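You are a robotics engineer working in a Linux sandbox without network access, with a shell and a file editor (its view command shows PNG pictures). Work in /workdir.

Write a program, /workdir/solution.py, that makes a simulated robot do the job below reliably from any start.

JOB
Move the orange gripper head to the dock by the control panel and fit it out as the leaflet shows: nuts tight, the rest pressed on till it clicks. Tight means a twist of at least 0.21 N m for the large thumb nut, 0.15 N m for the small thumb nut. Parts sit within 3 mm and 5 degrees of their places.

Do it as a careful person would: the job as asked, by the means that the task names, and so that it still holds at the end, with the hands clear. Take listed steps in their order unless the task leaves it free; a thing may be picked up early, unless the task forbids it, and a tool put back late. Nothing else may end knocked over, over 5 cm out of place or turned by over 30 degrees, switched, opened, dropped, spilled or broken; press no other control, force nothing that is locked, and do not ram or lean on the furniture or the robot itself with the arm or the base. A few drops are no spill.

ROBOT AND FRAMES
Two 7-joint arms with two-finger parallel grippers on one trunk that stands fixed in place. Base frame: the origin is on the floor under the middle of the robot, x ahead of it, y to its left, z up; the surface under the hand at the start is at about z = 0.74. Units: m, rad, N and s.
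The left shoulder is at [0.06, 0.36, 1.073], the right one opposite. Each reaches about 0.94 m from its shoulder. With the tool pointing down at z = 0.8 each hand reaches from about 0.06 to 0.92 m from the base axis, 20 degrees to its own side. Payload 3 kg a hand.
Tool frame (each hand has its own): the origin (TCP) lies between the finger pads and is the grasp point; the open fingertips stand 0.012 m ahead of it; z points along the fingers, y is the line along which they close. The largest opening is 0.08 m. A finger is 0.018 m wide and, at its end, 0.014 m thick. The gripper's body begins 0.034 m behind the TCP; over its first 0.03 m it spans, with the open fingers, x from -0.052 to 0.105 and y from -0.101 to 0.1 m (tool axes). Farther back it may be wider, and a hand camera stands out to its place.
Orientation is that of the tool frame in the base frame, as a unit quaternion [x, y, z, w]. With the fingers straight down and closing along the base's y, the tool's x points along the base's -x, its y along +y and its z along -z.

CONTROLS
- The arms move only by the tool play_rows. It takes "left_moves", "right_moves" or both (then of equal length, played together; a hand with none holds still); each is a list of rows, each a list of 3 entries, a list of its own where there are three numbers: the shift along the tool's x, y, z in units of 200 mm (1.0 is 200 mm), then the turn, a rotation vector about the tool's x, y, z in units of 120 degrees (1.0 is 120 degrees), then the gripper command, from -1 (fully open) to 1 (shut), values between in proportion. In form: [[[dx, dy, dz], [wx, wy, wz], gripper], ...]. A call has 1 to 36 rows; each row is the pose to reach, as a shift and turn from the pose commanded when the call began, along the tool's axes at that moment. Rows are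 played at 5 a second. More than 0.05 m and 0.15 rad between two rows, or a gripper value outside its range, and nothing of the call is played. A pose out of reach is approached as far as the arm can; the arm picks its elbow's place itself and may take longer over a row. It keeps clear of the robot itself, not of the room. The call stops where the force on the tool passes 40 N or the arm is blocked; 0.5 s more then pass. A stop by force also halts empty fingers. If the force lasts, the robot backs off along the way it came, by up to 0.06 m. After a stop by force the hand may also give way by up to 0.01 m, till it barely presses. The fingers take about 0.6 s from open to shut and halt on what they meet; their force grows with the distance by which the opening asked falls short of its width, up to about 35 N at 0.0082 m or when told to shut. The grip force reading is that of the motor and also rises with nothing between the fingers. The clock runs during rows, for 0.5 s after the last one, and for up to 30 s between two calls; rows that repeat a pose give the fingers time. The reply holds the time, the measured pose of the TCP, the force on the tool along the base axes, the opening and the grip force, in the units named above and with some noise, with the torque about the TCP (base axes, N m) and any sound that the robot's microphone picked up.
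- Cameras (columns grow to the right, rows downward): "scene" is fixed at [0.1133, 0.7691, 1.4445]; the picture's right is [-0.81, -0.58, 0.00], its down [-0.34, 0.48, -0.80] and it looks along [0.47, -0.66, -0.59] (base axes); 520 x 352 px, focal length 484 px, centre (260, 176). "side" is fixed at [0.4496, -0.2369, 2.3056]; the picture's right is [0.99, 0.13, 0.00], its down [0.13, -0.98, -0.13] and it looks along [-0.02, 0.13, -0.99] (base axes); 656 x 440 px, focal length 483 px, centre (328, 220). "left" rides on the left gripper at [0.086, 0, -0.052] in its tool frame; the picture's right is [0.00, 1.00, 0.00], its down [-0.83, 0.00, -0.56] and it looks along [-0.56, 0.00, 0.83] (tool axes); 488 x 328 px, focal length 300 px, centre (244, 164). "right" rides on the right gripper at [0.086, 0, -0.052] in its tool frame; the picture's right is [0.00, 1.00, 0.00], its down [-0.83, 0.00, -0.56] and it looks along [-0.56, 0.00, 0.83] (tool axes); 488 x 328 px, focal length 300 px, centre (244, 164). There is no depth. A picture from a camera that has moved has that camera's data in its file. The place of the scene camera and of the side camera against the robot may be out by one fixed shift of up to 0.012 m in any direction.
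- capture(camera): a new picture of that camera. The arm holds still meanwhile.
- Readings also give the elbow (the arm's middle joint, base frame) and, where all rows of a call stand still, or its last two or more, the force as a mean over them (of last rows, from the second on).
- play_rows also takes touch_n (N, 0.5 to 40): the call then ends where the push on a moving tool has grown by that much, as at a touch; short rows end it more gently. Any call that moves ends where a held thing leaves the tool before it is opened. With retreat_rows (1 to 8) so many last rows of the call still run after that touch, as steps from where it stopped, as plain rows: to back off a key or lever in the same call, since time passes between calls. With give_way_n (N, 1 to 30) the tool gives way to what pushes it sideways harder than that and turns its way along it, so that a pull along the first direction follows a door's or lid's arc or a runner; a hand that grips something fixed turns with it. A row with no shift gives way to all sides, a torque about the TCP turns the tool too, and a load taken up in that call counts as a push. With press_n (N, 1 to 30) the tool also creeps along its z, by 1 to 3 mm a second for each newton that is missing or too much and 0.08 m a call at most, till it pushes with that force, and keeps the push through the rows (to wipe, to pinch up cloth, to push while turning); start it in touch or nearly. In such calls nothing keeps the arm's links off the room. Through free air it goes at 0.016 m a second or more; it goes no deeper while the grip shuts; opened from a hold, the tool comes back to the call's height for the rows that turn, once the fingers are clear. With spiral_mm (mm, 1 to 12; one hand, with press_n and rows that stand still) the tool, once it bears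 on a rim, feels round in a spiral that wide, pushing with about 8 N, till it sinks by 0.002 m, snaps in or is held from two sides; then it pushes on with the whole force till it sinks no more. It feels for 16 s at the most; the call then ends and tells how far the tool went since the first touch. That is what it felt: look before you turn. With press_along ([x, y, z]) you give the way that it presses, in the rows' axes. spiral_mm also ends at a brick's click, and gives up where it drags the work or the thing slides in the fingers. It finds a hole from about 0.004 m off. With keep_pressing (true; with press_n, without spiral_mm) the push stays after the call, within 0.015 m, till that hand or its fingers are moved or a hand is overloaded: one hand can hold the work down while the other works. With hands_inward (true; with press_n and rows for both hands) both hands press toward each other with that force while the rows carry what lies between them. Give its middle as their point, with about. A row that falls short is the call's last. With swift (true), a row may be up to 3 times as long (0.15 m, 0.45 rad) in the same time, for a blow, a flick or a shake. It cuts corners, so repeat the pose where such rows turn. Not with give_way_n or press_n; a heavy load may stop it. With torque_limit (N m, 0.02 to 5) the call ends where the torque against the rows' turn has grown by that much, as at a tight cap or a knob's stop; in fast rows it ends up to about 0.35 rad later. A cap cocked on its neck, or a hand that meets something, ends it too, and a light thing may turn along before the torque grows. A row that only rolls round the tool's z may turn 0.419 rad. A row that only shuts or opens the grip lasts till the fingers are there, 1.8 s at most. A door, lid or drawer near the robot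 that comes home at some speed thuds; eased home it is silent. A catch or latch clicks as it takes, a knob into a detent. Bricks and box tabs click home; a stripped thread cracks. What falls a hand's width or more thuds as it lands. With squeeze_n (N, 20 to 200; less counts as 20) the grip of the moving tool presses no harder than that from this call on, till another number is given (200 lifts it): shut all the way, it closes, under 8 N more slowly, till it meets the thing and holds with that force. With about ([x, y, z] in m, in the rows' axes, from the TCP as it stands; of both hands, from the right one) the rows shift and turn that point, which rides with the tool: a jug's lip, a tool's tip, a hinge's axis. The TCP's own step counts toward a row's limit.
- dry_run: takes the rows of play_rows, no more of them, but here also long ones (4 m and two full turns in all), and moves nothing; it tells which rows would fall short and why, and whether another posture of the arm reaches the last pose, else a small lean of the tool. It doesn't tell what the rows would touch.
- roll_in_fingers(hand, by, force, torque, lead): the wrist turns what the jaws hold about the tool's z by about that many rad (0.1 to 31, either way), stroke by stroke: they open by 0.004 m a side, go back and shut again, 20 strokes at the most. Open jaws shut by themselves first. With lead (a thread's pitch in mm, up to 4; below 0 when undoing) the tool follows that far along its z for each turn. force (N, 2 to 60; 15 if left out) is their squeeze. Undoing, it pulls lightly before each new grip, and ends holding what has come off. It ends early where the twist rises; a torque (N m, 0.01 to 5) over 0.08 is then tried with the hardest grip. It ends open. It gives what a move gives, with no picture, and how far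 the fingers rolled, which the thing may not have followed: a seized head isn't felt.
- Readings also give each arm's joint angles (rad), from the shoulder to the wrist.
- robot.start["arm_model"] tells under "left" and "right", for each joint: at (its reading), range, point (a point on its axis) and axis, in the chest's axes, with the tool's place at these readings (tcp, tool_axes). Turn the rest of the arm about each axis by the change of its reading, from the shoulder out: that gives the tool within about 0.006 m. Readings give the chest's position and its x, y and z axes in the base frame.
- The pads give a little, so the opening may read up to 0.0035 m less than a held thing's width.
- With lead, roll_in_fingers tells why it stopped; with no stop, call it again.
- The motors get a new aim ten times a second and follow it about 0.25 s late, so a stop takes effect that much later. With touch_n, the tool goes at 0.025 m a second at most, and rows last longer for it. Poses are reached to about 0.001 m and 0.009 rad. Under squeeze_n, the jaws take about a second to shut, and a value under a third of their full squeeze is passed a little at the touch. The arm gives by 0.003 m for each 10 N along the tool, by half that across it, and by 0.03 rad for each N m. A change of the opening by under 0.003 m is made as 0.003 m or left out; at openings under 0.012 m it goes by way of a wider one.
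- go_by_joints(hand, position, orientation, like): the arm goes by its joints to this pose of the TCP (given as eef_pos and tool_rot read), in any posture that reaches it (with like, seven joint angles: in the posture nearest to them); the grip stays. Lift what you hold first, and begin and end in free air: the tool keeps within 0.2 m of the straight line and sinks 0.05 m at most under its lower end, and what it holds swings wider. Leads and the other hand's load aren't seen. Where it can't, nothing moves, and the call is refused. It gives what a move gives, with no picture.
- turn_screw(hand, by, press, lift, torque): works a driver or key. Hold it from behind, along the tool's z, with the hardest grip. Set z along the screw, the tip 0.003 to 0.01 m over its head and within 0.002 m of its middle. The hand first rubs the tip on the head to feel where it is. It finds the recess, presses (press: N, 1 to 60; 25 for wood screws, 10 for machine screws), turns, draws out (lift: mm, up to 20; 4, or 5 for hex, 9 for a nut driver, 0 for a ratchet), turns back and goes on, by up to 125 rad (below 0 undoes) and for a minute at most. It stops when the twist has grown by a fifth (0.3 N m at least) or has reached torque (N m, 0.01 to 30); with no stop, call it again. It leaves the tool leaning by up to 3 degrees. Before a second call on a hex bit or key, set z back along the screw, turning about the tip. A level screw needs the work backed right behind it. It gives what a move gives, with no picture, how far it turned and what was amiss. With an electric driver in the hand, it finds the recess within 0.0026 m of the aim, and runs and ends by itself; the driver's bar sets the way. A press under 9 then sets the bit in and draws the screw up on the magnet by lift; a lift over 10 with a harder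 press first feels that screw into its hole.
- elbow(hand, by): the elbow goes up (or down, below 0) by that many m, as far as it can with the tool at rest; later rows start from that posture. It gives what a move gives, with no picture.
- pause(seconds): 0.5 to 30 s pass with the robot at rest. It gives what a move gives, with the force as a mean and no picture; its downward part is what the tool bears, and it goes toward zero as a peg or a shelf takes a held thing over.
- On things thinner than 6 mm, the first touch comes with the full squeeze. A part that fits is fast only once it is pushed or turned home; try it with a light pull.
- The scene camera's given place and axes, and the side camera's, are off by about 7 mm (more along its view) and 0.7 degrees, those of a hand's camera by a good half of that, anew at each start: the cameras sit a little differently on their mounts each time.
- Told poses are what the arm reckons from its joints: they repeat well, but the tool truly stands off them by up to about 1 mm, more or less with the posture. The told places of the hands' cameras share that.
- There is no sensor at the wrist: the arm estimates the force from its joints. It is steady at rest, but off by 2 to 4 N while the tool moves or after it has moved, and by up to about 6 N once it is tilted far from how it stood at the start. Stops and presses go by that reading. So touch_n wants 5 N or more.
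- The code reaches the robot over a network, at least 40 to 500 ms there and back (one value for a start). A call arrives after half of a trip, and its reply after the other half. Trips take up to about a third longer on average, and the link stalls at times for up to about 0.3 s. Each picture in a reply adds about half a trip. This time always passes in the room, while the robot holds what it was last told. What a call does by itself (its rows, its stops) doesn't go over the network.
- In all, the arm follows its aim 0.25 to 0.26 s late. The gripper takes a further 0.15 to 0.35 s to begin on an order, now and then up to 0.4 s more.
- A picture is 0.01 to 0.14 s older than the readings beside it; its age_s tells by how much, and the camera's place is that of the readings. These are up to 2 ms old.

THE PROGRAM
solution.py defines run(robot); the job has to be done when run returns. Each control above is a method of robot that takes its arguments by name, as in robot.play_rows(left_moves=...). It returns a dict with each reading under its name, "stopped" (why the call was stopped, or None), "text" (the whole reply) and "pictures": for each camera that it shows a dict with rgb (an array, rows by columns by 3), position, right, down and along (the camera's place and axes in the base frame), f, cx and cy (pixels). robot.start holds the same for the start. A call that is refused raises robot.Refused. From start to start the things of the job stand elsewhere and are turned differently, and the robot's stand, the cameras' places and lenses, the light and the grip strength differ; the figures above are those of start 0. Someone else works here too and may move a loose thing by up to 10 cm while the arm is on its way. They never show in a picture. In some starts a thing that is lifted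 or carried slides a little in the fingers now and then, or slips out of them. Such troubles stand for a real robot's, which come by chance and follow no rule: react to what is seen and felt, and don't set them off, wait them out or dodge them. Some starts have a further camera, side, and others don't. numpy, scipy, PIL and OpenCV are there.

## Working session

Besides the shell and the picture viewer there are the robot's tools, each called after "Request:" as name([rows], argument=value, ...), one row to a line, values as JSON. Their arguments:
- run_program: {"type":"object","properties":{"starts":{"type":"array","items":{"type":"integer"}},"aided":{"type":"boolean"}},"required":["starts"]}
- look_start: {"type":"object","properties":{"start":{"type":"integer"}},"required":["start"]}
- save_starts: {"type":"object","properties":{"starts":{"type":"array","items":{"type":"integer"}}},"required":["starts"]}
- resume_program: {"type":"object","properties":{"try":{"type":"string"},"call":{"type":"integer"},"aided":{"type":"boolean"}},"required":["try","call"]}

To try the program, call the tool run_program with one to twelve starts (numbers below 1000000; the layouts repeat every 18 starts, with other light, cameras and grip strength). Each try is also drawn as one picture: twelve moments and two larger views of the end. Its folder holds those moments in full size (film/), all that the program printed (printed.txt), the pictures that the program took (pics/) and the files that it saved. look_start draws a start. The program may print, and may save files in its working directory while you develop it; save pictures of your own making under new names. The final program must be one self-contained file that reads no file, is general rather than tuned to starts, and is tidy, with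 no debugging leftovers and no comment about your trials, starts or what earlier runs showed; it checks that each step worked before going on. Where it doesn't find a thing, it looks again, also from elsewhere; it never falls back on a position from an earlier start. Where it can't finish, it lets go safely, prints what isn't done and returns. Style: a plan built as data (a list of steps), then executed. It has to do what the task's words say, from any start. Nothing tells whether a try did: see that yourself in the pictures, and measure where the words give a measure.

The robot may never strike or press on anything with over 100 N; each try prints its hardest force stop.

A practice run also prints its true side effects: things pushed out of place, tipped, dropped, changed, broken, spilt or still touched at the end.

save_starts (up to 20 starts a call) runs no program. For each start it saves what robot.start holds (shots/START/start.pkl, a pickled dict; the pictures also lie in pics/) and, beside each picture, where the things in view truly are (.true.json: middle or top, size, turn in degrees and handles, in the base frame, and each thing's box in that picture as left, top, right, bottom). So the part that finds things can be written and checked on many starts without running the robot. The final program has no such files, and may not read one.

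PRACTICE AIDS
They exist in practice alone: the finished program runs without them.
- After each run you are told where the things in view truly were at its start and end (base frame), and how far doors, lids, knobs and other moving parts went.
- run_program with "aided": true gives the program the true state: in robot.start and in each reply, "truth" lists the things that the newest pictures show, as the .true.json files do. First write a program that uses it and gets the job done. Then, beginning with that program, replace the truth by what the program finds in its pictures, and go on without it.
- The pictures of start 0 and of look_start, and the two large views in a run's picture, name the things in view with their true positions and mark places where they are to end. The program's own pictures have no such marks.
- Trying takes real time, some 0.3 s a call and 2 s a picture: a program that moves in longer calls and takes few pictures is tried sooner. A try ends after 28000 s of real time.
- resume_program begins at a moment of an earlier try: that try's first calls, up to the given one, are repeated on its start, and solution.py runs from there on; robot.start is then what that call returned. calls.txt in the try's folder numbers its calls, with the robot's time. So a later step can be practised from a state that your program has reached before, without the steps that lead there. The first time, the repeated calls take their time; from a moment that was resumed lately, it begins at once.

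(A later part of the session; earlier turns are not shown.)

Request:
run_program(starts=[302,308,400,401,402,403,404,405,406,407,408,409])

```text
start 302: the program ran to its end; ended at 1742 s after 732 calls; force stops 0; side effects: none; picture: runs/024_start302/film.png
truly, at the start (base frame, m): orange gripper head middle [0.505, 0.419, 0.795], turned 104.0 degrees; gripper finger middle [0.612, -0.147, 0.754], turned -21.0 degrees; gripper finger middle [0.538, -0.449, 0.754], turned 125.0 degrees; large thumb nut middle [0.399, -0.079, 0.75], turned 70.0 degrees; large thumb nut middle [0.502, -0.274, 0.75], turned -155.0 degrees; small thumb nut middle [0.582, -0.072, 0.749], turned -66.0 degrees; small thumb nut middle [0.494, -0.218, 0.749], turned 101.0 degrees; yellow part pusher middle [0.584, 0.175, 0.76], turned 144.0 degrees; black finger tip middle [0.709, -0.122, 0.757], turned -77.0 degrees; black finger tip middle [0.716, -0.183, 0.757], turned 16.0 degrees; black finger tip middle [0.605, -0.298, 0.757], turned 72.0 degrees; black finger tip middle [0.772, -0.435, 0.757], turned 63.0 degrees; blue air coupling middle [0.466, -0.101, 0.757], turned 63.0 degrees; blue air coupling middle [0.546, -0.2, 0.757], turned -27.0 degrees; leaflet middle [0.831, 0.347, 0.873], turned -87.0 degrees; notebook middle [0.9, -0.3, 0.746], turned -82.0 degrees
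truly, at the end (base frame, m): orange gripper head middle [0.58, 0.04, 0.803], turned 90.0 degrees; gripper finger middle [0.58, 0.084, 0.835], turned 89.0 degrees; gripper finger middle [0.581, -0.005, 0.835], turned -90.0 degrees; large thumb nut middle [0.512, 0.04, 0.778], turned 104.0 degrees; large thumb nut middle [0.648, 0.04, 0.778], turned -62.0 degrees; small thumb nut middle [0.58, -0.018, 0.844], turned -80.0 degrees; small thumb nut middle [0.58, 0.098, 0.844], turned 100.0 degrees; yellow part pusher middle [0.58, 0.04, 0.835], turned 145.0 degrees; black finger tip middle [0.608, -0.061, 0.756], turned 64.0 degrees; black finger tip middle [0.55, 0.067, 0.852], turned 120.0 degrees; black finger tip middle [0.61, 0.066, 0.852], turned 71.0 degrees; black finger tip middle [0.611, 0.012, 0.852], turned 150.0 degrees; blue air coupling middle [0.466, -0.101, 0.757], turned 63.0 degrees; blue air coupling middle [0.546, -0.2, 0.757], turned -27.0 degrees
94 t=177 trouble the hand was stopped on its way
664 t=1407 trouble the hand was stopped on its way
680 t=1444 trouble the black finger tip is out of reach
686 t=1478 trouble the black finger tip is out of reach
692 t=1514 trouble the black finger tip is out of reach
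698 t=1550 trouble the black finger tip is out of reach
704 t=1585 trouble the black finger tip is out of reach
713 t=1620 trouble the black finger tip is out of reach
719 t=1654 trouble the black finger tip is out of reach
725 t=1688 trouble the black finger tip is out of reach
731 t=1722 trouble the black finger tip is out of reach
Stopped: the black finger tip is out of reach. Not done: black finger tip, blue air coupling.
732 t=1742 end

start 308: the program ran to its end; ended at 1763 s after 800 calls; force stops 0; side effects: none; picture: runs/024_start308/film.png
truly, at the start (base frame, m): orange gripper head middle [0.515, 0.368, 0.793], turned 29.0 degrees; gripper finger middle [0.757, -0.306, 0.754], turned -2.0 degrees; gripper finger middle [0.61, -0.345, 0.754], turned 143.0 degrees; large thumb nut middle [0.436, -0.068, 0.75], turned -62.0 degrees; large thumb nut middle [0.59, -0.228, 0.75], turned -109.0 degrees; small thumb nut middle [0.737, 0.014, 0.749], turned 36.0 degrees; small thumb nut middle [0.583, -0.031, 0.749], turned -42.0 degrees; yellow part pusher middle [0.463, 0.187, 0.76], turned 72.0 degrees; black finger tip middle [0.764, -0.07, 0.757], turned -33.0 degrees; black finger tip middle [0.628, -0.075, 0.757], turned 129.0 degrees; black finger tip middle [0.806, -0.177, 0.757], turned 21.0 degrees; black finger tip middle [0.665, -0.083, 0.757], turned -177.0 degrees; blue air coupling middle [0.521, -0.304, 0.757], turned 105.0 degrees; blue air coupling middle [0.621, -0.132, 0.757], turned 72.0 degrees
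truly, at the end (base frame, m): orange gripper head middle [0.629, 0.14, 0.803], turned 90.0 degrees; gripper finger middle [0.629, 0.183, 0.835], turned 90.0 degrees; gripper finger middle [0.63, 0.095, 0.835], turned -90.0 degrees; large thumb nut middle [0.562, 0.14, 0.778], turned -1.0 degrees; large thumb nut middle [0.698, 0.14, 0.778], turned 149.0 degrees; small thumb nut middle [0.629, 0.198, 0.844], turned -83.0 degrees; small thumb nut middle [0.629, 0.082, 0.844], turned 4.0 degrees; yellow part pusher middle [0.629, 0.14, 0.835], turned 56.0 degrees; black finger tip middle [0.599, 0.166, 0.852], turned -2.0 degrees; black finger tip middle [0.66, 0.113, 0.852], turned -155.0 degrees; black finger tip middle [0.659, 0.166, 0.852], turned 36.0 degrees; black finger tip middle [0.6, 0.112, 0.852], turned -101.0 degrees; blue air coupling middle [0.63, 0.047, 0.807], turned 150.0 degrees; blue air coupling middle [0.629, 0.233, 0.807], turned 74.0 degrees
357 t=834 trouble the hand was stopped on its way
379 t=879 trouble the hand was stopped on its way
645 t=1456 trouble the hand was stopped on its way
800 t=1762 end

start 400: the program ran to its end; ended at 1432 s after 696 calls; force stops 0; side effects: none; picture: runs/024_start400/film.png
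truly, at the start (base frame, m): orange gripper head middle [0.638, 0.252, 0.792], turned 7.0 degrees; gripper finger middle [0.588, -0.271, 0.754], turned 46.0 degrees; gripper finger middle [0.6, -0.424, 0.754], turned 132.0 degrees; large thumb nut middle [0.412, -0.156, 0.75], turned -63.0 degrees; large thumb nut middle [0.388, -0.219, 0.75], turned 33.0 degrees; small thumb nut middle [0.584, -0.083, 0.749], turned 134.0 degrees; small thumb nut middle [0.505, -0.159, 0.749], turned -89.0 degrees; yellow part pusher middle [0.701, 0.078, 0.76], turned -121.0 degrees; black finger tip middle [0.422, -0.362, 0.757], turned -106.0 degrees; black finger tip middle [0.663, -0.275, 0.757], turned 110.0 degrees; black finger tip middle [0.692, -0.375, 0.757], turned 27.0 degrees; black finger tip middle [0.42, 0.043, 0.757], turned 121.0 degrees; blue air coupling middle [0.465, -0.223, 0.757], turned -146.0 degrees; blue air coupling middle [0.68, -0.111, 0.757], turned -45.0 degrees; leaflet middle [0.882, 0.383, 0.873], turned -90.0 degrees
truly, at the end (base frame, m): orange gripper head middle [0.58, 0.039, 0.803], turned -90.0 degrees; gripper finger middle [0.58, 0.083, 0.835], turned 91.0 degrees; gripper finger middle [0.58, -0.005, 0.835], turned -90.0 degrees; large thumb nut middle [0.648, 0.04, 0.778], turned -167.0 degrees; large thumb nut middle [0.512, 0.04, 0.778], turned 104.0 degrees; small thumb nut middle [0.58, -0.019, 0.844], turned 100.0 degrees; small thumb nut middle [0.581, 0.097, 0.844], turned -110.0 degrees; yellow part pusher middle [0.58, 0.039, 0.835], turned 179.0 degrees; black finger tip middle [0.611, 0.067, 0.852], turned -105.0 degrees; black finger tip middle [0.55, 0.012, 0.852], turned 96.0 degrees; black finger tip middle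 [0.551, 0.066, 0.852], turned 89.0 degrees; black finger tip middle [0.61, 0.012, 0.852], turned 122.0 degrees; blue air coupling middle [0.581, 0.132, 0.807], turned -132.0 degrees; blue air coupling middle [0.581, -0.053, 0.807], turned 29.0 degrees
340 t=713 trouble the gripper finger is not where it was
696 t=1432 end

start 401: the program ran to its end; ended at 1469 s after 692 calls; force stops 0; side effects: none; picture: runs/024_start401/film.png
truly, at the start (base frame, m): orange gripper head middle [0.639, 0.281, 0.791], turned -110.0 degrees; gripper finger middle [0.648, -0.101, 0.754], turned -58.0 degrees; gripper finger middle [0.605, -0.245, 0.754], turned -100.0 degrees; large thumb nut middle [0.546, -0.051, 0.75], turned 89.0 degrees; large thumb nut middle [0.436, -0.142, 0.75], turned 159.0 degrees; small thumb nut middle [0.442, -0.01, 0.749], turned 12.0 degrees; small thumb nut middle [0.503, -0.098, 0.749], turned -32.0 degrees; yellow part pusher middle [0.413, 0.435, 0.76], turned 71.0 degrees; black finger tip middle [0.452, -0.212, 0.757], turned 171.0 degrees; black finger tip middle [0.543, -0.313, 0.757], turned 148.0 degrees; black finger tip middle [0.438, 0.048, 0.757], turned 72.0 degrees; black finger tip middle [0.448, -0.423, 0.757], turned 176.0 degrees; blue air coupling middle [0.653, -0.316, 0.757], turned -27.0 degrees; blue air coupling middle [0.524, -0.238, 0.757], turned -74.0 degrees; leaflet middle [0.894, 0.448, 0.873], turned -82.0 degrees
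truly, at the end (base frame, m): orange gripper head middle [0.581, 0.089, 0.803], turned -90.0 degrees; gripper finger middle [0.581, 0.133, 0.835], turned 90.0 degrees; gripper finger middle [0.58, 0.045, 0.835], turned -90.0 degrees; large thumb nut middle [0.648, 0.09, 0.778], turned 151.0 degrees; large thumb nut middle [0.512, 0.09, 0.778], turned -128.0 degrees; small thumb nut middle [0.581, 0.031, 0.844], turned -7.0 degrees; small thumb nut middle [0.581, 0.147, 0.844], turned -35.0 degrees; yellow part pusher middle [0.581, 0.089, 0.835], turned 11.0 degrees; black finger tip middle [0.611, 0.116, 0.852], turned 142.0 degrees; black finger tip middle [0.61, 0.062, 0.852], turned -123.0 degrees; black finger tip middle [0.55, 0.062, 0.852], turned 87.0 degrees; black finger tip middle [0.551, 0.116, 0.852], turned -110.0 degrees; blue air coupling middle [0.581, 0.183, 0.807], turned 16.0 degrees; blue air coupling middle [0.581, -0.004, 0.807], turned -45.0 degrees
692 t=1469 end

start 402: the program ran to its end; ended at 1515 s after 683 calls; force stops 0; side effects: none; picture: runs/024_start402/film.png
truly, at the start (base frame, m): orange gripper head middle [0.617, 0.302, 0.792], turned 96.0 degrees; gripper finger middle [0.544, -0.078, 0.754], turned 8.0 degrees; gripper finger middle [0.474, -0.393, 0.754], turned 133.0 degrees; large thumb nut middle [0.381, 0.088, 0.75], turned 71.0 degrees; large thumb nut middle [0.376, -0.069, 0.75], turned 21.0 degrees; small thumb nut middle [0.367, 0.023, 0.749], turned -93.0 degrees; small thumb nut middle [0.352, -0.124, 0.749], turned 104.0 degrees; yellow part pusher middle [0.475, 0.323, 0.76], turned 64.0 degrees; black finger tip middle [0.532, -0.288, 0.757], turned -54.0 degrees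; black finger tip middle [0.501, -0.157, 0.757], turned -17.0 degrees; black finger tip middle [0.387, -0.313, 0.757], turned 58.0 degrees; black finger tip middle [0.603, -0.181, 0.757], turned 105.0 degrees; blue air coupling middle [0.406, -0.226, 0.757], turned 90.0 degrees; blue air coupling middle [0.598, -0.433, 0.757], turned -32.0 degrees; notebook middle [0.85, -0.25, 0.746], turned -82.0 degrees; two-way radio middle [0.9, -0.41, 0.832], turned -105.0 degrees
truly, at the end (base frame, m): orange gripper head middle [0.529, 0.09, 0.803], turned 89.0 degrees; gripper finger middle [0.53, 0.134, 0.835], turned 90.0 degrees; gripper finger middle [0.529, 0.046, 0.835], turned -90.0 degrees; large thumb nut middle [0.598, 0.09, 0.778], turned -161.0 degrees; large thumb nut middle [0.462, 0.09, 0.778], turned 135.0 degrees; small thumb nut middle [0.529, 0.032, 0.844], turned -124.0 degrees; small thumb nut middle [0.53, 0.148, 0.844], turned 77.0 degrees; yellow part pusher middle [0.529, 0.09, 0.835], turned 19.0 degrees; black finger tip middle [0.5, 0.117, 0.852], turned -8.0 degrees; black finger tip middle [0.56, 0.063, 0.852], turned 30.0 degrees; black finger tip middle [0.5, 0.063, 0.852], turned 85.0 degrees; black finger tip middle [0.56, 0.117, 0.852], turned 91.0 degrees; blue air coupling middle [0.53, 0.183, 0.807], turned 104.0 degrees; blue air coupling middle [0.528, -0.003, 0.807], turned 22.0 degrees
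683 t=1514 end

start 403: the program ran to its end; ended at 1859 s after 851 calls; force stops 0; side effects: none; picture: runs/024_start403/film.png
truly, at the start (base frame, m): orange gripper head middle [0.566, 0.352, 0.792], turned -136.0 degrees; gripper finger middle [0.791, -0.146, 0.754], turned 177.0 degrees; gripper finger middle [0.74, -0.243, 0.754], turned 4.0 degrees; large thumb nut middle [0.573, -0.066, 0.75], turned 135.0 degrees; large thumb nut middle [0.475, -0.11, 0.75], turned -97.0 degrees; small thumb nut middle [0.776, 0.005, 0.749], turned 47.0 degrees; small thumb nut middle [0.71, -0.047, 0.749], turned 109.0 degrees; yellow part pusher middle [0.643, 0.037, 0.76], turned 176.0 degrees; black finger tip middle [0.621, -0.077, 0.757], turned -53.0 degrees; black finger tip middle [0.729, -0.172, 0.757], turned 39.0 degrees; black finger tip middle [0.543, 0.078, 0.757], turned 20.0 degrees; black finger tip middle [0.828, 0.04, 0.757], turned 114.0 degrees; blue air coupling middle [0.856, -0.211, 0.757], turned 122.0 degrees; blue air coupling middle [0.727, -0.12, 0.757], turned -97.0 degrees
truly, at the end (base frame, m): orange gripper head middle [0.68, 0.14, 0.803], turned -90.0 degrees; gripper finger middle [0.679, 0.184, 0.835], turned 89.0 degrees; gripper finger middle [0.68, 0.095, 0.835], turned -90.0 degrees; large thumb nut middle [0.748, 0.14, 0.778], turned -41.0 degrees; large thumb nut middle [0.612, 0.14, 0.778], turned -36.0 degrees; small thumb nut middle [0.68, 0.198, 0.844], turned 168.0 degrees; small thumb nut middle [0.68, 0.082, 0.844], turned 140.0 degrees; yellow part pusher middle [0.68, 0.14, 0.835], turned 45.0 degrees; black finger tip middle [0.71, 0.112, 0.852], turned -8.0 degrees; black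 finger tip middle [0.709, 0.167, 0.852], turned 9.0 degrees; black finger tip middle [0.65, 0.112, 0.852], turned 51.0 degrees; black finger tip middle [0.649, 0.168, 0.852], turned 113.0 degrees; blue air coupling middle [0.68, 0.233, 0.807], turned 172.0 degrees; blue air coupling middle [0.68, 0.047, 0.807], turned -73.0 degrees
56 t=112 trouble the yellow part pusher is not between the fingers
851 t=1858 end

start 404: the program ran to its end; ended at 1472 s after 724 calls; force stops 0; side effects: none; picture: runs/024_start404/film.png
truly, at the start (base frame, m): orange gripper head middle [0.587, 0.362, 0.795], turned 61.0 degrees; gripper finger middle [0.722, -0.352, 0.754], turned -124.0 degrees; gripper finger middle [0.753, -0.135, 0.754], turned -157.0 degrees; large thumb nut middle [0.489, -0.008, 0.75], turned -15.0 degrees; large thumb nut middle [0.489, -0.1, 0.75], turned 17.0 degrees; small thumb nut middle [0.559, -0.106, 0.749], turned -92.0 degrees; small thumb nut middle [0.483, -0.173, 0.749], turned 81.0 degrees; yellow part pusher middle [0.503, 0.188, 0.76], turned -52.0 degrees; black finger tip middle [0.736, -0.273, 0.757], turned -54.0 degrees; black finger tip middle [0.574, -0.2, 0.757], turned 164.0 degrees; black finger tip middle [0.681, -0.091, 0.757], turned 51.0 degrees; black finger tip middle [0.505, -0.229, 0.757], turned -27.0 degrees; blue air coupling middle [0.441, -0.217, 0.757], turned 93.0 degrees; blue air coupling middle [0.642, -0.135, 0.757], turned -118.0 degrees; leaflet middle [0.898, 0.335, 0.873], turned -101.0 degrees
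truly, at the end (base frame, m): orange gripper head middle [0.629, 0.041, 0.803], turned 90.0 degrees; gripper finger middle [0.629, -0.003, 0.835], turned -90.0 degrees; gripper finger middle [0.629, 0.085, 0.835], turned 90.0 degrees; large thumb nut middle [0.698, 0.04, 0.778], turned 152.0 degrees; large thumb nut middle [0.562, 0.04, 0.778], turned 75.0 degrees; small thumb nut middle [0.629, 0.099, 0.844], turned 79.0 degrees; small thumb nut middle [0.629, -0.017, 0.844], turned 48.0 degrees; yellow part pusher middle [0.629, 0.041, 0.835], turned -53.0 degrees; black finger tip middle [0.599, 0.068, 0.852], turned 80.0 degrees; black finger tip middle [0.66, 0.014, 0.852], turned 103.0 degrees; black finger tip middle [0.659, 0.068, 0.852], turned -10.0 degrees; black finger tip middle [0.6, 0.014, 0.852], turned -77.0 degrees; blue air coupling middle [0.629, 0.134, 0.807], turned 107.0 degrees; blue air coupling middle [0.629, -0.052, 0.807], turned -73.0 degrees
619 t=1276 trouble the hand was stopped on its way
724 t=1472 end

start 405: the program ran to its end; ended at 1659 s after 707 calls; force stops 1, the hardest at 40 N; side effects: none; picture: runs/024_start405/film.png
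truly, at the start (base frame, m): orange gripper head middle [0.437, 0.403, 0.791], turned 143.0 degrees; gripper finger middle [0.577, -0.179, 0.754], turned 177.0 degrees; gripper finger middle [0.431, -0.294, 0.754], turned 103.0 degrees; large thumb nut middle [0.316, -0.041, 0.75], turned 123.0 degrees; large thumb nut middle [0.329, -0.205, 0.75], turned -53.0 degrees; small thumb nut middle [0.374, -0.101, 0.749], turned -83.0 degrees; small thumb nut middle [0.457, -0.217, 0.749], turned 102.0 degrees; yellow part pusher middle [0.399, -0.187, 0.76], turned 136.0 degrees; black finger tip middle [0.615, -0.487, 0.757], turned -155.0 degrees; black finger tip middle [0.592, -0.437, 0.757], turned 154.0 degrees; black finger tip middle [0.276, -0.291, 0.757], turned 171.0 degrees; black finger tip middle [0.43, -0.401, 0.757], turned 46.0 degrees; blue air coupling middle [0.558, -0.3, 0.757], turned 161.0 degrees; blue air coupling middle [0.469, -0.163, 0.757], turned -58.0 degrees; leaflet middle [0.793, 0.363, 0.873], turned -90.0 degrees; notebook middle [0.8, -0.35, 0.746], turned -82.0 degrees
truly, at the end (base frame, m): orange gripper head middle [0.479, -0.009, 0.803], turned 90.0 degrees; gripper finger middle [0.479, -0.053, 0.835], turned -90.0 degrees; gripper finger middle [0.48, 0.034, 0.835], turned 90.0 degrees; large thumb nut middle [0.412, -0.01, 0.778], turned 18.0 degrees; large thumb nut middle [0.548, -0.01, 0.778], turned -124.0 degrees; small thumb nut middle [0.479, -0.068, 0.844], turned -37.0 degrees; small thumb nut middle [0.479, 0.049, 0.844], turned 36.0 degrees; yellow part pusher middle [0.479, -0.009, 0.835], turned 150.0 degrees; black finger tip middle [0.51, 0.018, 0.852], turned -141.0 degrees; black finger tip middle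 [0.45, 0.017, 0.852], turned -130.0 degrees; black finger tip middle [0.509, -0.036, 0.852], turned -115.0 degrees; black finger tip middle [0.449, -0.036, 0.852], turned 46.0 degrees; blue air coupling middle [0.479, -0.102, 0.807], turned -154.0 degrees; blue air coupling middle [0.48, 0.083, 0.807], turned -14.0 degrees
707 t=1659 end

start 406: the program ran to its end; ended at 1724 s after 881 calls; force stops 0; side effects: none; picture: runs/024_start406/film.png
truly, at the start (base frame, m): orange gripper head middle [0.482, 0.273, 0.795], turned 41.0 degrees; gripper finger middle [0.377, -0.187, 0.754], turned -158.0 degrees; gripper finger middle [0.497, -0.44, 0.754], turned 69.0 degrees; large thumb nut middle [0.458, -0.226, 0.75], turned 122.0 degrees; large thumb nut middle [0.36, -0.277, 0.75], turned -174.0 degrees; small thumb nut middle [0.516, -0.231, 0.749], turned -27.0 degrees; small thumb nut middle [0.509, -0.296, 0.749], turned 84.0 degrees; yellow part pusher middle [0.477, 0.105, 0.76], turned 33.0 degrees; black finger tip middle [0.665, -0.052, 0.757], turned -94.0 degrees; black finger tip middle [0.647, -0.333, 0.757], turned 164.0 degrees; black finger tip middle [0.382, -0.326, 0.757], turned 118.0 degrees; black finger tip middle [0.638, -0.39, 0.757], turned 92.0 degrees; blue air coupling middle [0.399, -0.386, 0.757], turned 37.0 degrees; blue air coupling middle [0.587, -0.369, 0.757], turned -79.0 degrees
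truly, at the end (base frame, m): orange gripper head middle [0.53, -0.011, 0.803], turned 90.0 degrees; gripper finger middle [0.53, -0.055, 0.835], turned -90.0 degrees; gripper finger middle [0.53, 0.034, 0.835], turned 90.0 degrees; large thumb nut middle [0.598, -0.01, 0.778], turned -113.0 degrees; large thumb nut middle [0.462, -0.01, 0.778], turned -105.0 degrees; small thumb nut middle [0.53, -0.069, 0.844], turned -40.0 degrees; small thumb nut middle [0.53, 0.047, 0.844], turned 83.0 degrees; yellow part pusher middle [0.53, -0.011, 0.835], turned -12.0 degrees; black finger tip middle [0.56, -0.038, 0.852], turned 57.0 degrees; black finger tip middle [0.56, 0.017, 0.852], turned 168.0 degrees; black finger tip middle [0.5, 0.017, 0.852], turned -166.0 degrees; black finger tip middle [0.5, -0.038, 0.852], turned 136.0 degrees; blue air coupling middle [0.53, 0.082, 0.807], turned 39.0 degrees; blue air coupling middle [0.53, -0.104, 0.807], turned -37.0 degrees
734 t=1441 trouble the hand was stopped on its way
777 t=1528 trouble the blue air coupling is not between the fingers
881 t=1724 end

start 407: the program ran to its end; ended at 1365 s after 719 calls; force stops 0; side effects: none; picture: runs/024_start407/film.png
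truly, at the start (base frame, m): orange gripper head middle [0.615, 0.481, 0.793], turned -13.0 degrees; gripper finger middle [0.602, -0.057, 0.754], turned -55.0 degrees; gripper finger middle [0.433, 0.033, 0.754], turned 9.0 degrees; large thumb nut middle [0.495, -0.032, 0.75], turned -5.0 degrees; large thumb nut middle [0.481, -0.098, 0.75], turned -163.0 degrees; small thumb nut middle [0.53, -0.08, 0.749], turned -90.0 degrees; small thumb nut middle [0.495, -0.198, 0.749], turned -133.0 degrees; yellow part pusher middle [0.47, 0.18, 0.76], turned -32.0 degrees; black finger tip middle [0.351, 0.084, 0.757], turned -109.0 degrees; black finger tip middle [0.714, -0.244, 0.757], turned 138.0 degrees; black finger tip middle [0.384, -0.04, 0.757], turned -90.0 degrees; black finger tip middle [0.595, -0.339, 0.757], turned 118.0 degrees; blue air coupling middle [0.605, -0.157, 0.757], turned 158.0 degrees; blue air coupling middle [0.554, -0.255, 0.757], turned -84.0 degrees; notebook middle [0.9, -0.25, 0.746], turned -82.0 degrees
truly, at the end (base frame, m): orange gripper head middle [0.58, 0.09, 0.803], turned -90.0 degrees; gripper finger middle [0.581, 0.134, 0.835], turned 90.0 degrees; gripper finger middle [0.58, 0.046, 0.835], turned -91.0 degrees; large thumb nut middle [0.648, 0.09, 0.778], turned -101.0 degrees; large thumb nut middle [0.512, 0.09, 0.778], turned -72.0 degrees; small thumb nut middle [0.581, 0.148, 0.844], turned -58.0 degrees; small thumb nut middle [0.58, 0.032, 0.844], turned -132.0 degrees; yellow part pusher middle [0.58, 0.09, 0.835], turned -98.0 degrees; black finger tip middle [0.611, 0.063, 0.852], turned -64.0 degrees; black finger tip middle [0.611, 0.117, 0.852], turned 168.0 degrees; black finger tip middle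 [0.551, 0.064, 0.852], turned -106.0 degrees; black finger tip middle [0.551, 0.117, 0.852], turned 179.0 degrees; blue air coupling middle [0.581, 0.183, 0.807], turned 163.0 degrees; blue air coupling middle [0.58, -0.003, 0.807], turned -51.0 degrees
337 t=655 trouble there is no room to grip the gripper finger
719 t=1365 end

start 408: the program ran to its end; ended at 1722 s after 725 calls; force stops 0; side effects: none; picture: runs/024_start408/film.png
truly, at the start (base frame, m): orange gripper head middle [0.574, 0.343, 0.793], turned -115.0 degrees; gripper finger middle [0.586, -0.207, 0.754], turned 80.0 degrees; gripper finger middle [0.724, -0.514, 0.754], turned -129.0 degrees; large thumb nut middle [0.414, -0.041, 0.75], turned -110.0 degrees; large thumb nut middle [0.586, -0.287, 0.75], turned 48.0 degrees; small thumb nut middle [0.475, -0.204, 0.749], turned -143.0 degrees; small thumb nut middle [0.409, -0.21, 0.749], turned -30.0 degrees; yellow part pusher middle [0.545, 0.085, 0.76], turned 16.0 degrees; black finger tip middle [0.659, -0.319, 0.757], turned 174.0 degrees; black finger tip middle [0.627, -0.419, 0.757], turned -27.0 degrees; black finger tip middle [0.73, -0.355, 0.757], turned -65.0 degrees; black finger tip middle [0.399, -0.461, 0.757], turned 129.0 degrees; blue air coupling middle [0.76, -0.292, 0.757], turned 177.0 degrees; blue air coupling middle [0.542, -0.439, 0.757], turned 21.0 degrees; notebook middle [0.9, -0.4, 0.746], turned -82.0 degrees; leaflet middle [0.888, 0.286, 0.873], turned -97.0 degrees
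truly, at the end (base frame, m): orange gripper head middle [0.581, -0.06, 0.803], turned -90.0 degrees; gripper finger middle [0.581, -0.016, 0.835], turned 90.0 degrees; gripper finger middle [0.581, -0.105, 0.835], turned -90.0 degrees; large thumb nut middle [0.648, -0.06, 0.778], turned -70.0 degrees; large thumb nut middle [0.512, -0.06, 0.778], turned -43.0 degrees; small thumb nut middle [0.581, -0.002, 0.844], turned -139.0 degrees; small thumb nut middle [0.581, -0.118, 0.844], turned -60.0 degrees; yellow part pusher middle [0.581, -0.06, 0.835], turned 1.0 degrees; black finger tip middle [0.551, -0.033, 0.852], turned 128.0 degrees; black finger tip middle [0.611, -0.088, 0.852], turned -72.0 degrees; black finger tip middle [0.551, -0.088, 0.852], turned 54.0 degrees; black finger tip middle [0.611, -0.033, 0.852], turned 145.0 degrees; blue air coupling middle [0.581, 0.033, 0.807], turned -15.0 degrees; blue air coupling middle [0.581, -0.153, 0.807], turned 79.0 degrees
725 t=1722 end

start 409: the program ran to its end; ended at 1562 s after 732 calls; force stops 0; side effects: none; picture: runs/024_start409/film.png
truly, at the start (base frame, m): orange gripper head middle [0.649, 0.198, 0.794], turned -94.0 degrees; gripper finger middle [0.685, -0.481, 0.754], turned 8.0 degrees; gripper finger middle [0.647, -0.368, 0.754], turned 161.0 degrees; large thumb nut middle [0.418, -0.255, 0.75], turned 139.0 degrees; large thumb nut middle [0.45, -0.341, 0.75], turned -64.0 degrees; small thumb nut middle [0.554, -0.135, 0.749], turned -37.0 degrees; small thumb nut middle [0.46, -0.201, 0.749], turned -97.0 degrees; yellow part pusher middle [0.415, -0.034, 0.76], turned 169.0 degrees; black finger tip middle [0.635, -0.184, 0.757], turned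 -112.0 degrees; black finger tip middle [0.537, -0.503, 0.757], turned -69.0 degrees; black finger tip middle [0.585, -0.248, 0.757], turned -101.0 degrees; black finger tip middle [0.415, -0.429, 0.757], turned -51.0 degrees; blue air coupling middle [0.611, -0.137, 0.757], turned 170.0 degrees; blue air coupling middle [0.524, -0.389, 0.757], turned 141.0 degrees; leaflet middle [0.877, 0.344, 0.873], turned -99.0 degrees
truly, at the end (base frame, m): orange gripper head middle [0.58, -0.011, 0.803], turned -90.0 degrees; gripper finger middle [0.58, 0.033, 0.835], turned 91.0 degrees; gripper finger middle [0.579, -0.055, 0.835], turned -90.0 degrees; large thumb nut middle [0.512, -0.01, 0.778], turned 46.0 degrees; large thumb nut middle [0.648, -0.01, 0.778], turned 42.0 degrees; small thumb nut middle [0.58, 0.047, 0.844], turned -35.0 degrees; small thumb nut middle [0.58, -0.069, 0.844], turned -115.0 degrees; yellow part pusher middle [0.58, -0.011, 0.835], turned 169.0 degrees; black finger tip middle [0.609, -0.038, 0.852], turned -53.0 degrees; black finger tip middle [0.549, -0.038, 0.852], turned 79.0 degrees; black finger tip middle [0.55, 0.016, 0.852], turned -26.0 degrees; black finger tip middle [0.61, 0.016, 0.852], turned -34.0 degrees; blue air coupling middle [0.58, -0.104, 0.807], turned 156.0 degrees; blue air coupling middle [0.58, 0.082, 0.807], turned 46.0 degrees
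58 t=102 trouble the small thumb nut is not between the fingers
649 t=1402 trouble the hand was stopped on its way
732 t=1561 end
```

```bash
cd /workdir; W=220 dev/ctx.sh 24 302 655 700; cat src/47_choose.py
```

```text
658 t=1399 close: kind=black finger tip was=[708.7 -122.0 740.0 y-0.0 t0.0] seen=[709.3 -122.2 740.0 y0.0 t0.0] share=1.000
663 t=1404 gripped: kind=black finger tip held=[-0.5 0.0 26.9 y14.9 t0.2] opening=0.015
    664 play_rows: row 12 (right hand): the held thing left the tool; | thud
664 t=1407 trouble: what=the hand was stopped on its way
674 t=1423 identify: kind=black finger tip fits=(([606.1 -73.1 744.2 y81.6 t48.2] 0.666 0.768) ([607.3 -69.2 745.3 y150.9 t9.1] 0.987 0.377))
674 t=1423 examined: kind=black finger tip near=[0.6532, -0.0749, 0.755] seen=[606.1 -73.1 744.2 y81.6 t48.2] up=0.666 score=0.768
674 t=1423 doubt: kind=black finger tip
680 t=1444 trouble: what=the black finger tip is out of reach
680 t=1444 doubt: kind=black finger tip
686 t=1478 trouble: what=the black finger tip is out of reach
686 t=1478 doubt: kind=black finger tip
692 t=1514 trouble: what=the black finger tip is out of reach
692 t=1514 doubt: kind=black finger tip
698 t=1550 trouble: what=the black finger tip is out of reach
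698 t=1550 doubt: kind=black finger tip


# ---------------------------------------------------------------- choosing arms and grips

GRIP_PLAY, RELEASE_PLAY = 0.016, 0.010
RISKY = 8


@dataclass(eq=False)
class Move:
    """A way to take a part to a target (a seat or a place on the bench); hold is its pose in the tool frame."""
    cost: float
    arm: Arm
    part: Part
    hold: np.ndarray
    target: object = None


def holds_about(kind, point, leans, asides=(0,), depths=(0,)):
    """Holds, each with a cost: the tool leans about a point of the part, which lies aside of the TCP and beyond it."""
    return [(150 * abs(aside) + 50 * depth,
             inverse(level(*point, yaw) @ DOWN @ pose(rotvec=(0, lean, 0)) @ level(aside, 0, -depth)))
            for yaw in ((0, math.pi) if kind.symmetry == 1 else (0,))
            for lean in leans for aside in asides for depth in depths]


def plain_holds(part):
    return holds_about(part.kind, part.kind.grip_point, [0])


def leaning_holds(part):
    return [hold for lean in (0, -0.18, -0.35, -0.47, 0.25, 0.5, 0.7)
            for hold in holds_about(part.kind, part.kind.grip_point, [lean], (0, -0.004, 0.004), [0.004 * abs(lean)])]


def all_round_holds(part):
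    """Holds from every side on which the part itself leaves room for the hand."""
    kind = part.kind
    body = np.vstack([tops(Part(kind, np.eye(4))) * (1, 1, share) for share in (0, 0.5, 1)])
    holds = holds_about(kind, kind.middles[0], np.arange(-31, 32) / 10, (0, -0.004, 0.004), (0.003, 0.006, 0.009))
    return [(cost, hold) for cost, hold in holds
            if clearance(inverse(hold), hand_boxes(kind.width + 0.004), body).min() > 0.001]


def rough_holds(part):
    """Holds from above in any direction; the part turns as the fingers close."""
    x, y, z = apply(part.frame, part.kind.middles[0])
    holds = [inverse(tool_at(x, y, z + depth, yaw, lean)) @ part.frame for depth in (0.003, 0.006, 0.009)
             for yaw in np.arange(0, 2 * math.pi, math.pi / 12) for lean in (0, -0.3, 0.4)]
    return [(100 * (span(part.kind, hold) - part.kind.width), hold) for hold in holds
            if span(part.kind, hold) < FULL_OPENING - 0.008]


def is_square(kind, hold):
    """Whether the pads lie flat on the sides that the part is meant to be held by."""
    return abs(hold[1, 2]) < 0.1 if kind.round else abs(hold[1, 1]) > 0.99


def span(kind, hold):
    """How far the fingers must be open to go over the part."""
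    if is_square(kind, hold):
        return kind.width
    return 2 * abs(apply(hold, kind.points)[:, 1]).max()


def centred(part):
    """The part's pose over the point of the bench under its middle."""
    return level(*-part.middle[:2], -TABLE) @ part.frame


def releases(kind, hold):
    """The best ways to let go of a part held so: nearly upright, and on its side. Each is a cost and a pose."""
    upright, lying = [], []
    for lean in np.arange(-12, 24) / 20:
        tool = tool_at(0, 0, TABLE, 0, lean)
        tool = raised(tool, TABLE - Part(kind, tool @ hold).bottom)
        fall = max(0.0, 0.0025 - lowest(tool, hand_boxes(span(kind, hold) + GRIP_PLAY)))
        frame = centred(Part(kind, raised(tool @ hold, fall)))
        tilt, cost = math.acos(np.clip(frame[2, 2], -1, 1)), 500 * fall + 3 * abs(lean)
        if fall < 0.007 and tilt < kind.safe_tilt:
            upright.append((cost + 6 * tilt / kind.safe_tilt, frame))
        elif fall < 0.007 and abs(tilt - math.pi / 2) < 0.7:
            lying.append((cost + 15 + 12 * abs(tilt - math.pi / 2), frame))
    return [min(options, key=lambda option: option[0]) for options in (upright, lying) if options]


class Room:
    """Rates tool poses by how easily an arm gets there among the things on the bench."""

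    def __init__(self, bench, without=None, extra=()):
        self.known = np.vstack([bench.known(without), *map(tops, extra)])
        self.unknown, self.bumps = bench.unknown(), bench.bumps

    def cost(self, arm, tool, opening, watched):
        """RISKY or more where the hand may meet something; it should also see the watched point."""
        boxes = hand_boxes(opening)
        strain = arm.strain(tool) if lowest(tool, boxes) > 0.0015 else math.inf
        if strain > 3 * RISKY:
            return math.inf

        def gaps_to(cloud):
            return np.r_[clearance(tool, boxes, cloud), arm.wrist_gap(tool, cloud) if tilt_of(tool) > 0.1 else 1]

        known = near_hand(tool, self.known)
        gaps = gaps_to(known) - 0.0005
        if gaps.min() < -0.0025:
            return math.inf
        doubtful = gaps_to(near_hand(tool, self.unknown)) + 0.005
        crowding = np.sum(np.maximum(0, 1 - np.minimum(gaps, doubtful) / 0.015) ** 2)
        bumped = sum(apart(tool, bump) < 0.012 and length(rotvec_of(inverse(bump) @ tool)) < 0.4 for bump in self.bumps)
        risks = int(gaps.min() < 0) + int(doubtful.min() < 0) + bumped
        return strain + crowding + 1.5 * screened(tool, watched, known) + RISKY * risks

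    def easiest(self, arm, thing, hold, play):
        """The least cost of having the part, held so, where the thing is, and the tool's pose for it."""
        opening, middle = min(FULL_OPENING, span(thing.kind, hold) + play), Part(thing.kind, thing.frame).middle
        tools = [thing.frame @ spin @ inverse(hold) for spin in thing.kind.spins]
        return min(((self.cost(arm, tool, opening, middle), tool) for tool in tools), key=lambda pair: pair[0])

    def sweep(self, arm, tool, opening):
        """The lowest and highest turn about the tool's axis between which the hand is free."""
        boxes, known = hand_boxes(opening), near_hand(tool, self.known)

        def limit(way):
            for turn in way * np.arange(0.03, 2.6, 0.03):
                turned_tool = tool @ level(0, 0, 0, turn)
                if abs(arm.wrist(tool) - turn) > WRIST_RANGE or clearance(turned_tool, boxes, known).min() < 0.003:
                    break
            return turn - way * 0.03

        low, high = limit(-1), limit(1)
        excess = max(0.0, high - low - 2.5) / (high - low + 1e-9)
        return low * (1 - excess), high * (1 - excess)


class Chooser:
    """Chooses which arm takes which part where, and how it holds it."""

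    def __init__(self, bench, arms):
        self.bench, self.arms = bench, arms

    def picks(self, parts, holds, limit=math.inf, extra=()):
        """The ways to take up one of the parts that cost less than the limit, the easiest first."""
        moves = [Move(cost + room.easiest(arm, part, hold, GRIP_PLAY)[0], arm, part, hold)
                 for part in parts for room in [Room(self.bench, part, extra)]
                 for cost, hold in holds(part) for arm in self.arms]
        return sorted((move for move in moves if move.cost < limit), key=lambda move: move.cost)

    @staticmethod
    def best(picks, targets, room):
        """The easiest of the picks that goes on to one of the targets, or None."""
        moves = [replace(pick, target=target,
                         cost=pick.cost + room.easiest(pick.arm, target, pick.hold, RELEASE_PLAY)[0])
                 for pick in picks for target in targets]
        return min((move for move in moves if move.cost < math.inf), key=lambda move: move.cost, default=None)

    def next_move(self, parts, seats, limit):
        """A move straight to a seat, or else one that makes way for that, or None."""
        upright = [part for part in parts if part.upright or part.kind is HEAD]
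        fallen = [part for part in parts if part not in upright]
        return (self.best(self.picks(upright, plain_holds, limit), seats, Room(self.bench))
                or self.righting(self.picks(fallen, all_round_holds, limit + 3))
                or self.rescue(self.picks(fallen, rough_holds, limit + 3))
                or self.way_round(parts, limit))

    def relay(self, picks):
        """A move to a stand on the bare bench from which the part can go straight to a seat, or None."""
        if not picks:
            return None
        kind, finished = picks[0].part.kind, assembled(self.bench.fixed[0])
        room, later = Room(self.bench), Room(self.bench, extra=finished)
        seats = [seat for seat in Bench.of_kind(kind, finished) if not self.bench.filled(seat)]
        onward = [(arm, hold) for arm in self.arms for _, hold in plain_holds(picks[0].part)
                  if any(room.easiest(arm, seat, hold, RELEASE_PLAY)[0] < math.inf for seat in seats)]
        for group in ([pick for pick in picks if pick.cost < picks[0].cost + 1], picks):
            for stand in self.stands(kind, picks[0].part.middle):
                if any(later.easiest(arm, stand, hold, GRIP_PLAY)[0] < 1.5 for arm, hold in onward):
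                    move = self.best(group, [stand], room)
                    if move and move.cost < group[-1].cost + RISKY:
                        return move
        return None

    def righting(self, picks):
        """A move that stands a fallen part up, or else lays it so that the next move can, or None."""
        options = [(pick.cost + cost, pick, rest) for pick in picks
                   for cost, rest in releases(pick.part.kind, pick.hold)]
        tried = set()
        for cost, pick, rest in sorted(options, key=lambda option: option[0]):
            sort = (pick.arm, round(4 * (rest @ inverse(pick.hold))[2, 0]), rest[2, 2] > 0.5)
            target = None if sort in tried else self.landing(pick, rest)
            tried.add(sort)
            if target:
                return replace(pick, cost=cost, target=target)
        return None

    def rescue(self, picks):
        """A move that takes a part to a roomy place as it lies, or None."""
        for pick in picks[:3]:
            target = self.landing(pick, raised(centred(pick.part), TABLE + 0.001 - pick.part.bottom))
            if target:
                return replace(pick, target=target)
        return None

    def landing(self, pick, rest):
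        """A roomy place to let go of the part in this pose, best with its top away from the arm, or None."""
        arm, kind, room = pick.arm, pick.part.kind, Room(self.bench, pick.part)
        turns = [level(0, 0, 0, yaw) @ rest for yaw in np.arange(0, 2 * math.pi, math.pi / 9)]
        opening = min(FULL_OPENING, span(kind, pick.hold) + GRIP_PLAY)

        def cost(target):
            backward = 1 - math.cos(math.atan2(target.frame[1, 2], target.frame[0, 2]) - arm.bearing(target.frame))
            return (room.cost(arm, target.frame @ inverse(pick.hold), opening, target.middle)
                    + 0.7 * backward * (rest[2, 2] < 0.5))

        cells, spots, ratings = self.rated_spots(pick.part.middle, 0.04 if kind.round else 0.06)
        ratings += 30 * np.maximum(0, 0.09 - self.bench.spacing()[tuple(cells.T)])
        for spot in spots[np.argsort(ratings)]:
            target = min((Part(kind, level(*spot, TABLE) @ turn) for turn in turns), key=cost)
            if cost(target) < 3 * tilt_of(rest @ inverse(pick.hold)) + 3:
                return target
        return None

    def rated_spots(self, near, least):
        """The cells with so much bare bench round them, their places, and how handy and near these are."""
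        cells = 2 * np.argwhere(self.bench.spacing()[::2, ::2] > least)
        spots = CORNER + COARSE * cells
        stretches = np.max([np.linalg.norm(spots - arm.shoulder[:2], axis=1) for arm in self.arms], 0)
        return cells, spots, 4 * np.maximum(stretches, 0.68) + np.linalg.norm(spots - near[:2], axis=1)

    def stands(self, kind, near):
        """Where a part could stand on the bare bench: the roomy, handy and near places first."""
        spacing = self.bench.spacing()
        cells, spots, ratings = self.rated_spots(near, 0.02)
        options = []
        for yaw in [0] if kind.round else np.arange(0, 2 * math.pi, math.pi / 6):
            footprint = np.round(tops(Part(kind, level(0, 0, 0, yaw)))[:, :2] / COARSE).astype(int)
            under = np.clip(cells[:, None] + np.unique(footprint, axis=0), 0, np.array(spacing.shape) - 1)
            gaps = spacing[under[..., 0], under[..., 1]].min(1)
            options += [(rating + 10 * max(0, 0.05 - gap), *spot, yaw)
                        for rating, gap, spot in zip(ratings, gaps, spots) if gap > 0.015]
        return (Part(kind, level(x, y, TABLE, yaw)) for _, x, y, yaw in sorted(options))

    def way_round(self, parts, limit):
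        """A move that brings one of the parts to a better place, or else takes a neighbour out of its way."""
        def gap(other):
            return min(apart(other.frame, part.frame) for part in parts)

        neighbours = sorted((other for other in self.bench.loose if 0 < gap(other) < 0.1), key=gap)
        groups = [[part for part in group if part.upright] for group in [parts] + [[other] for other in neighbours]]
        return next(filter(None, (self.relay(self.picks(group, leaning_holds, limit)) for group in groups)), None)

    def hemmed_in(self, part):
        """Whether the part will be hard to get at once the steps up to its own are done."""
        finished = assembled(self.bench.fixed[0])
        before = finished[:max(i for i, other in enumerate(finished) if other.kind is part.kind)]
        now, later = (min((pick.cost for pick in self.picks([part], leaning_holds, extra=extra)), default=math.inf)
                      for extra in ((), before))
        return later > now + 1.5
```

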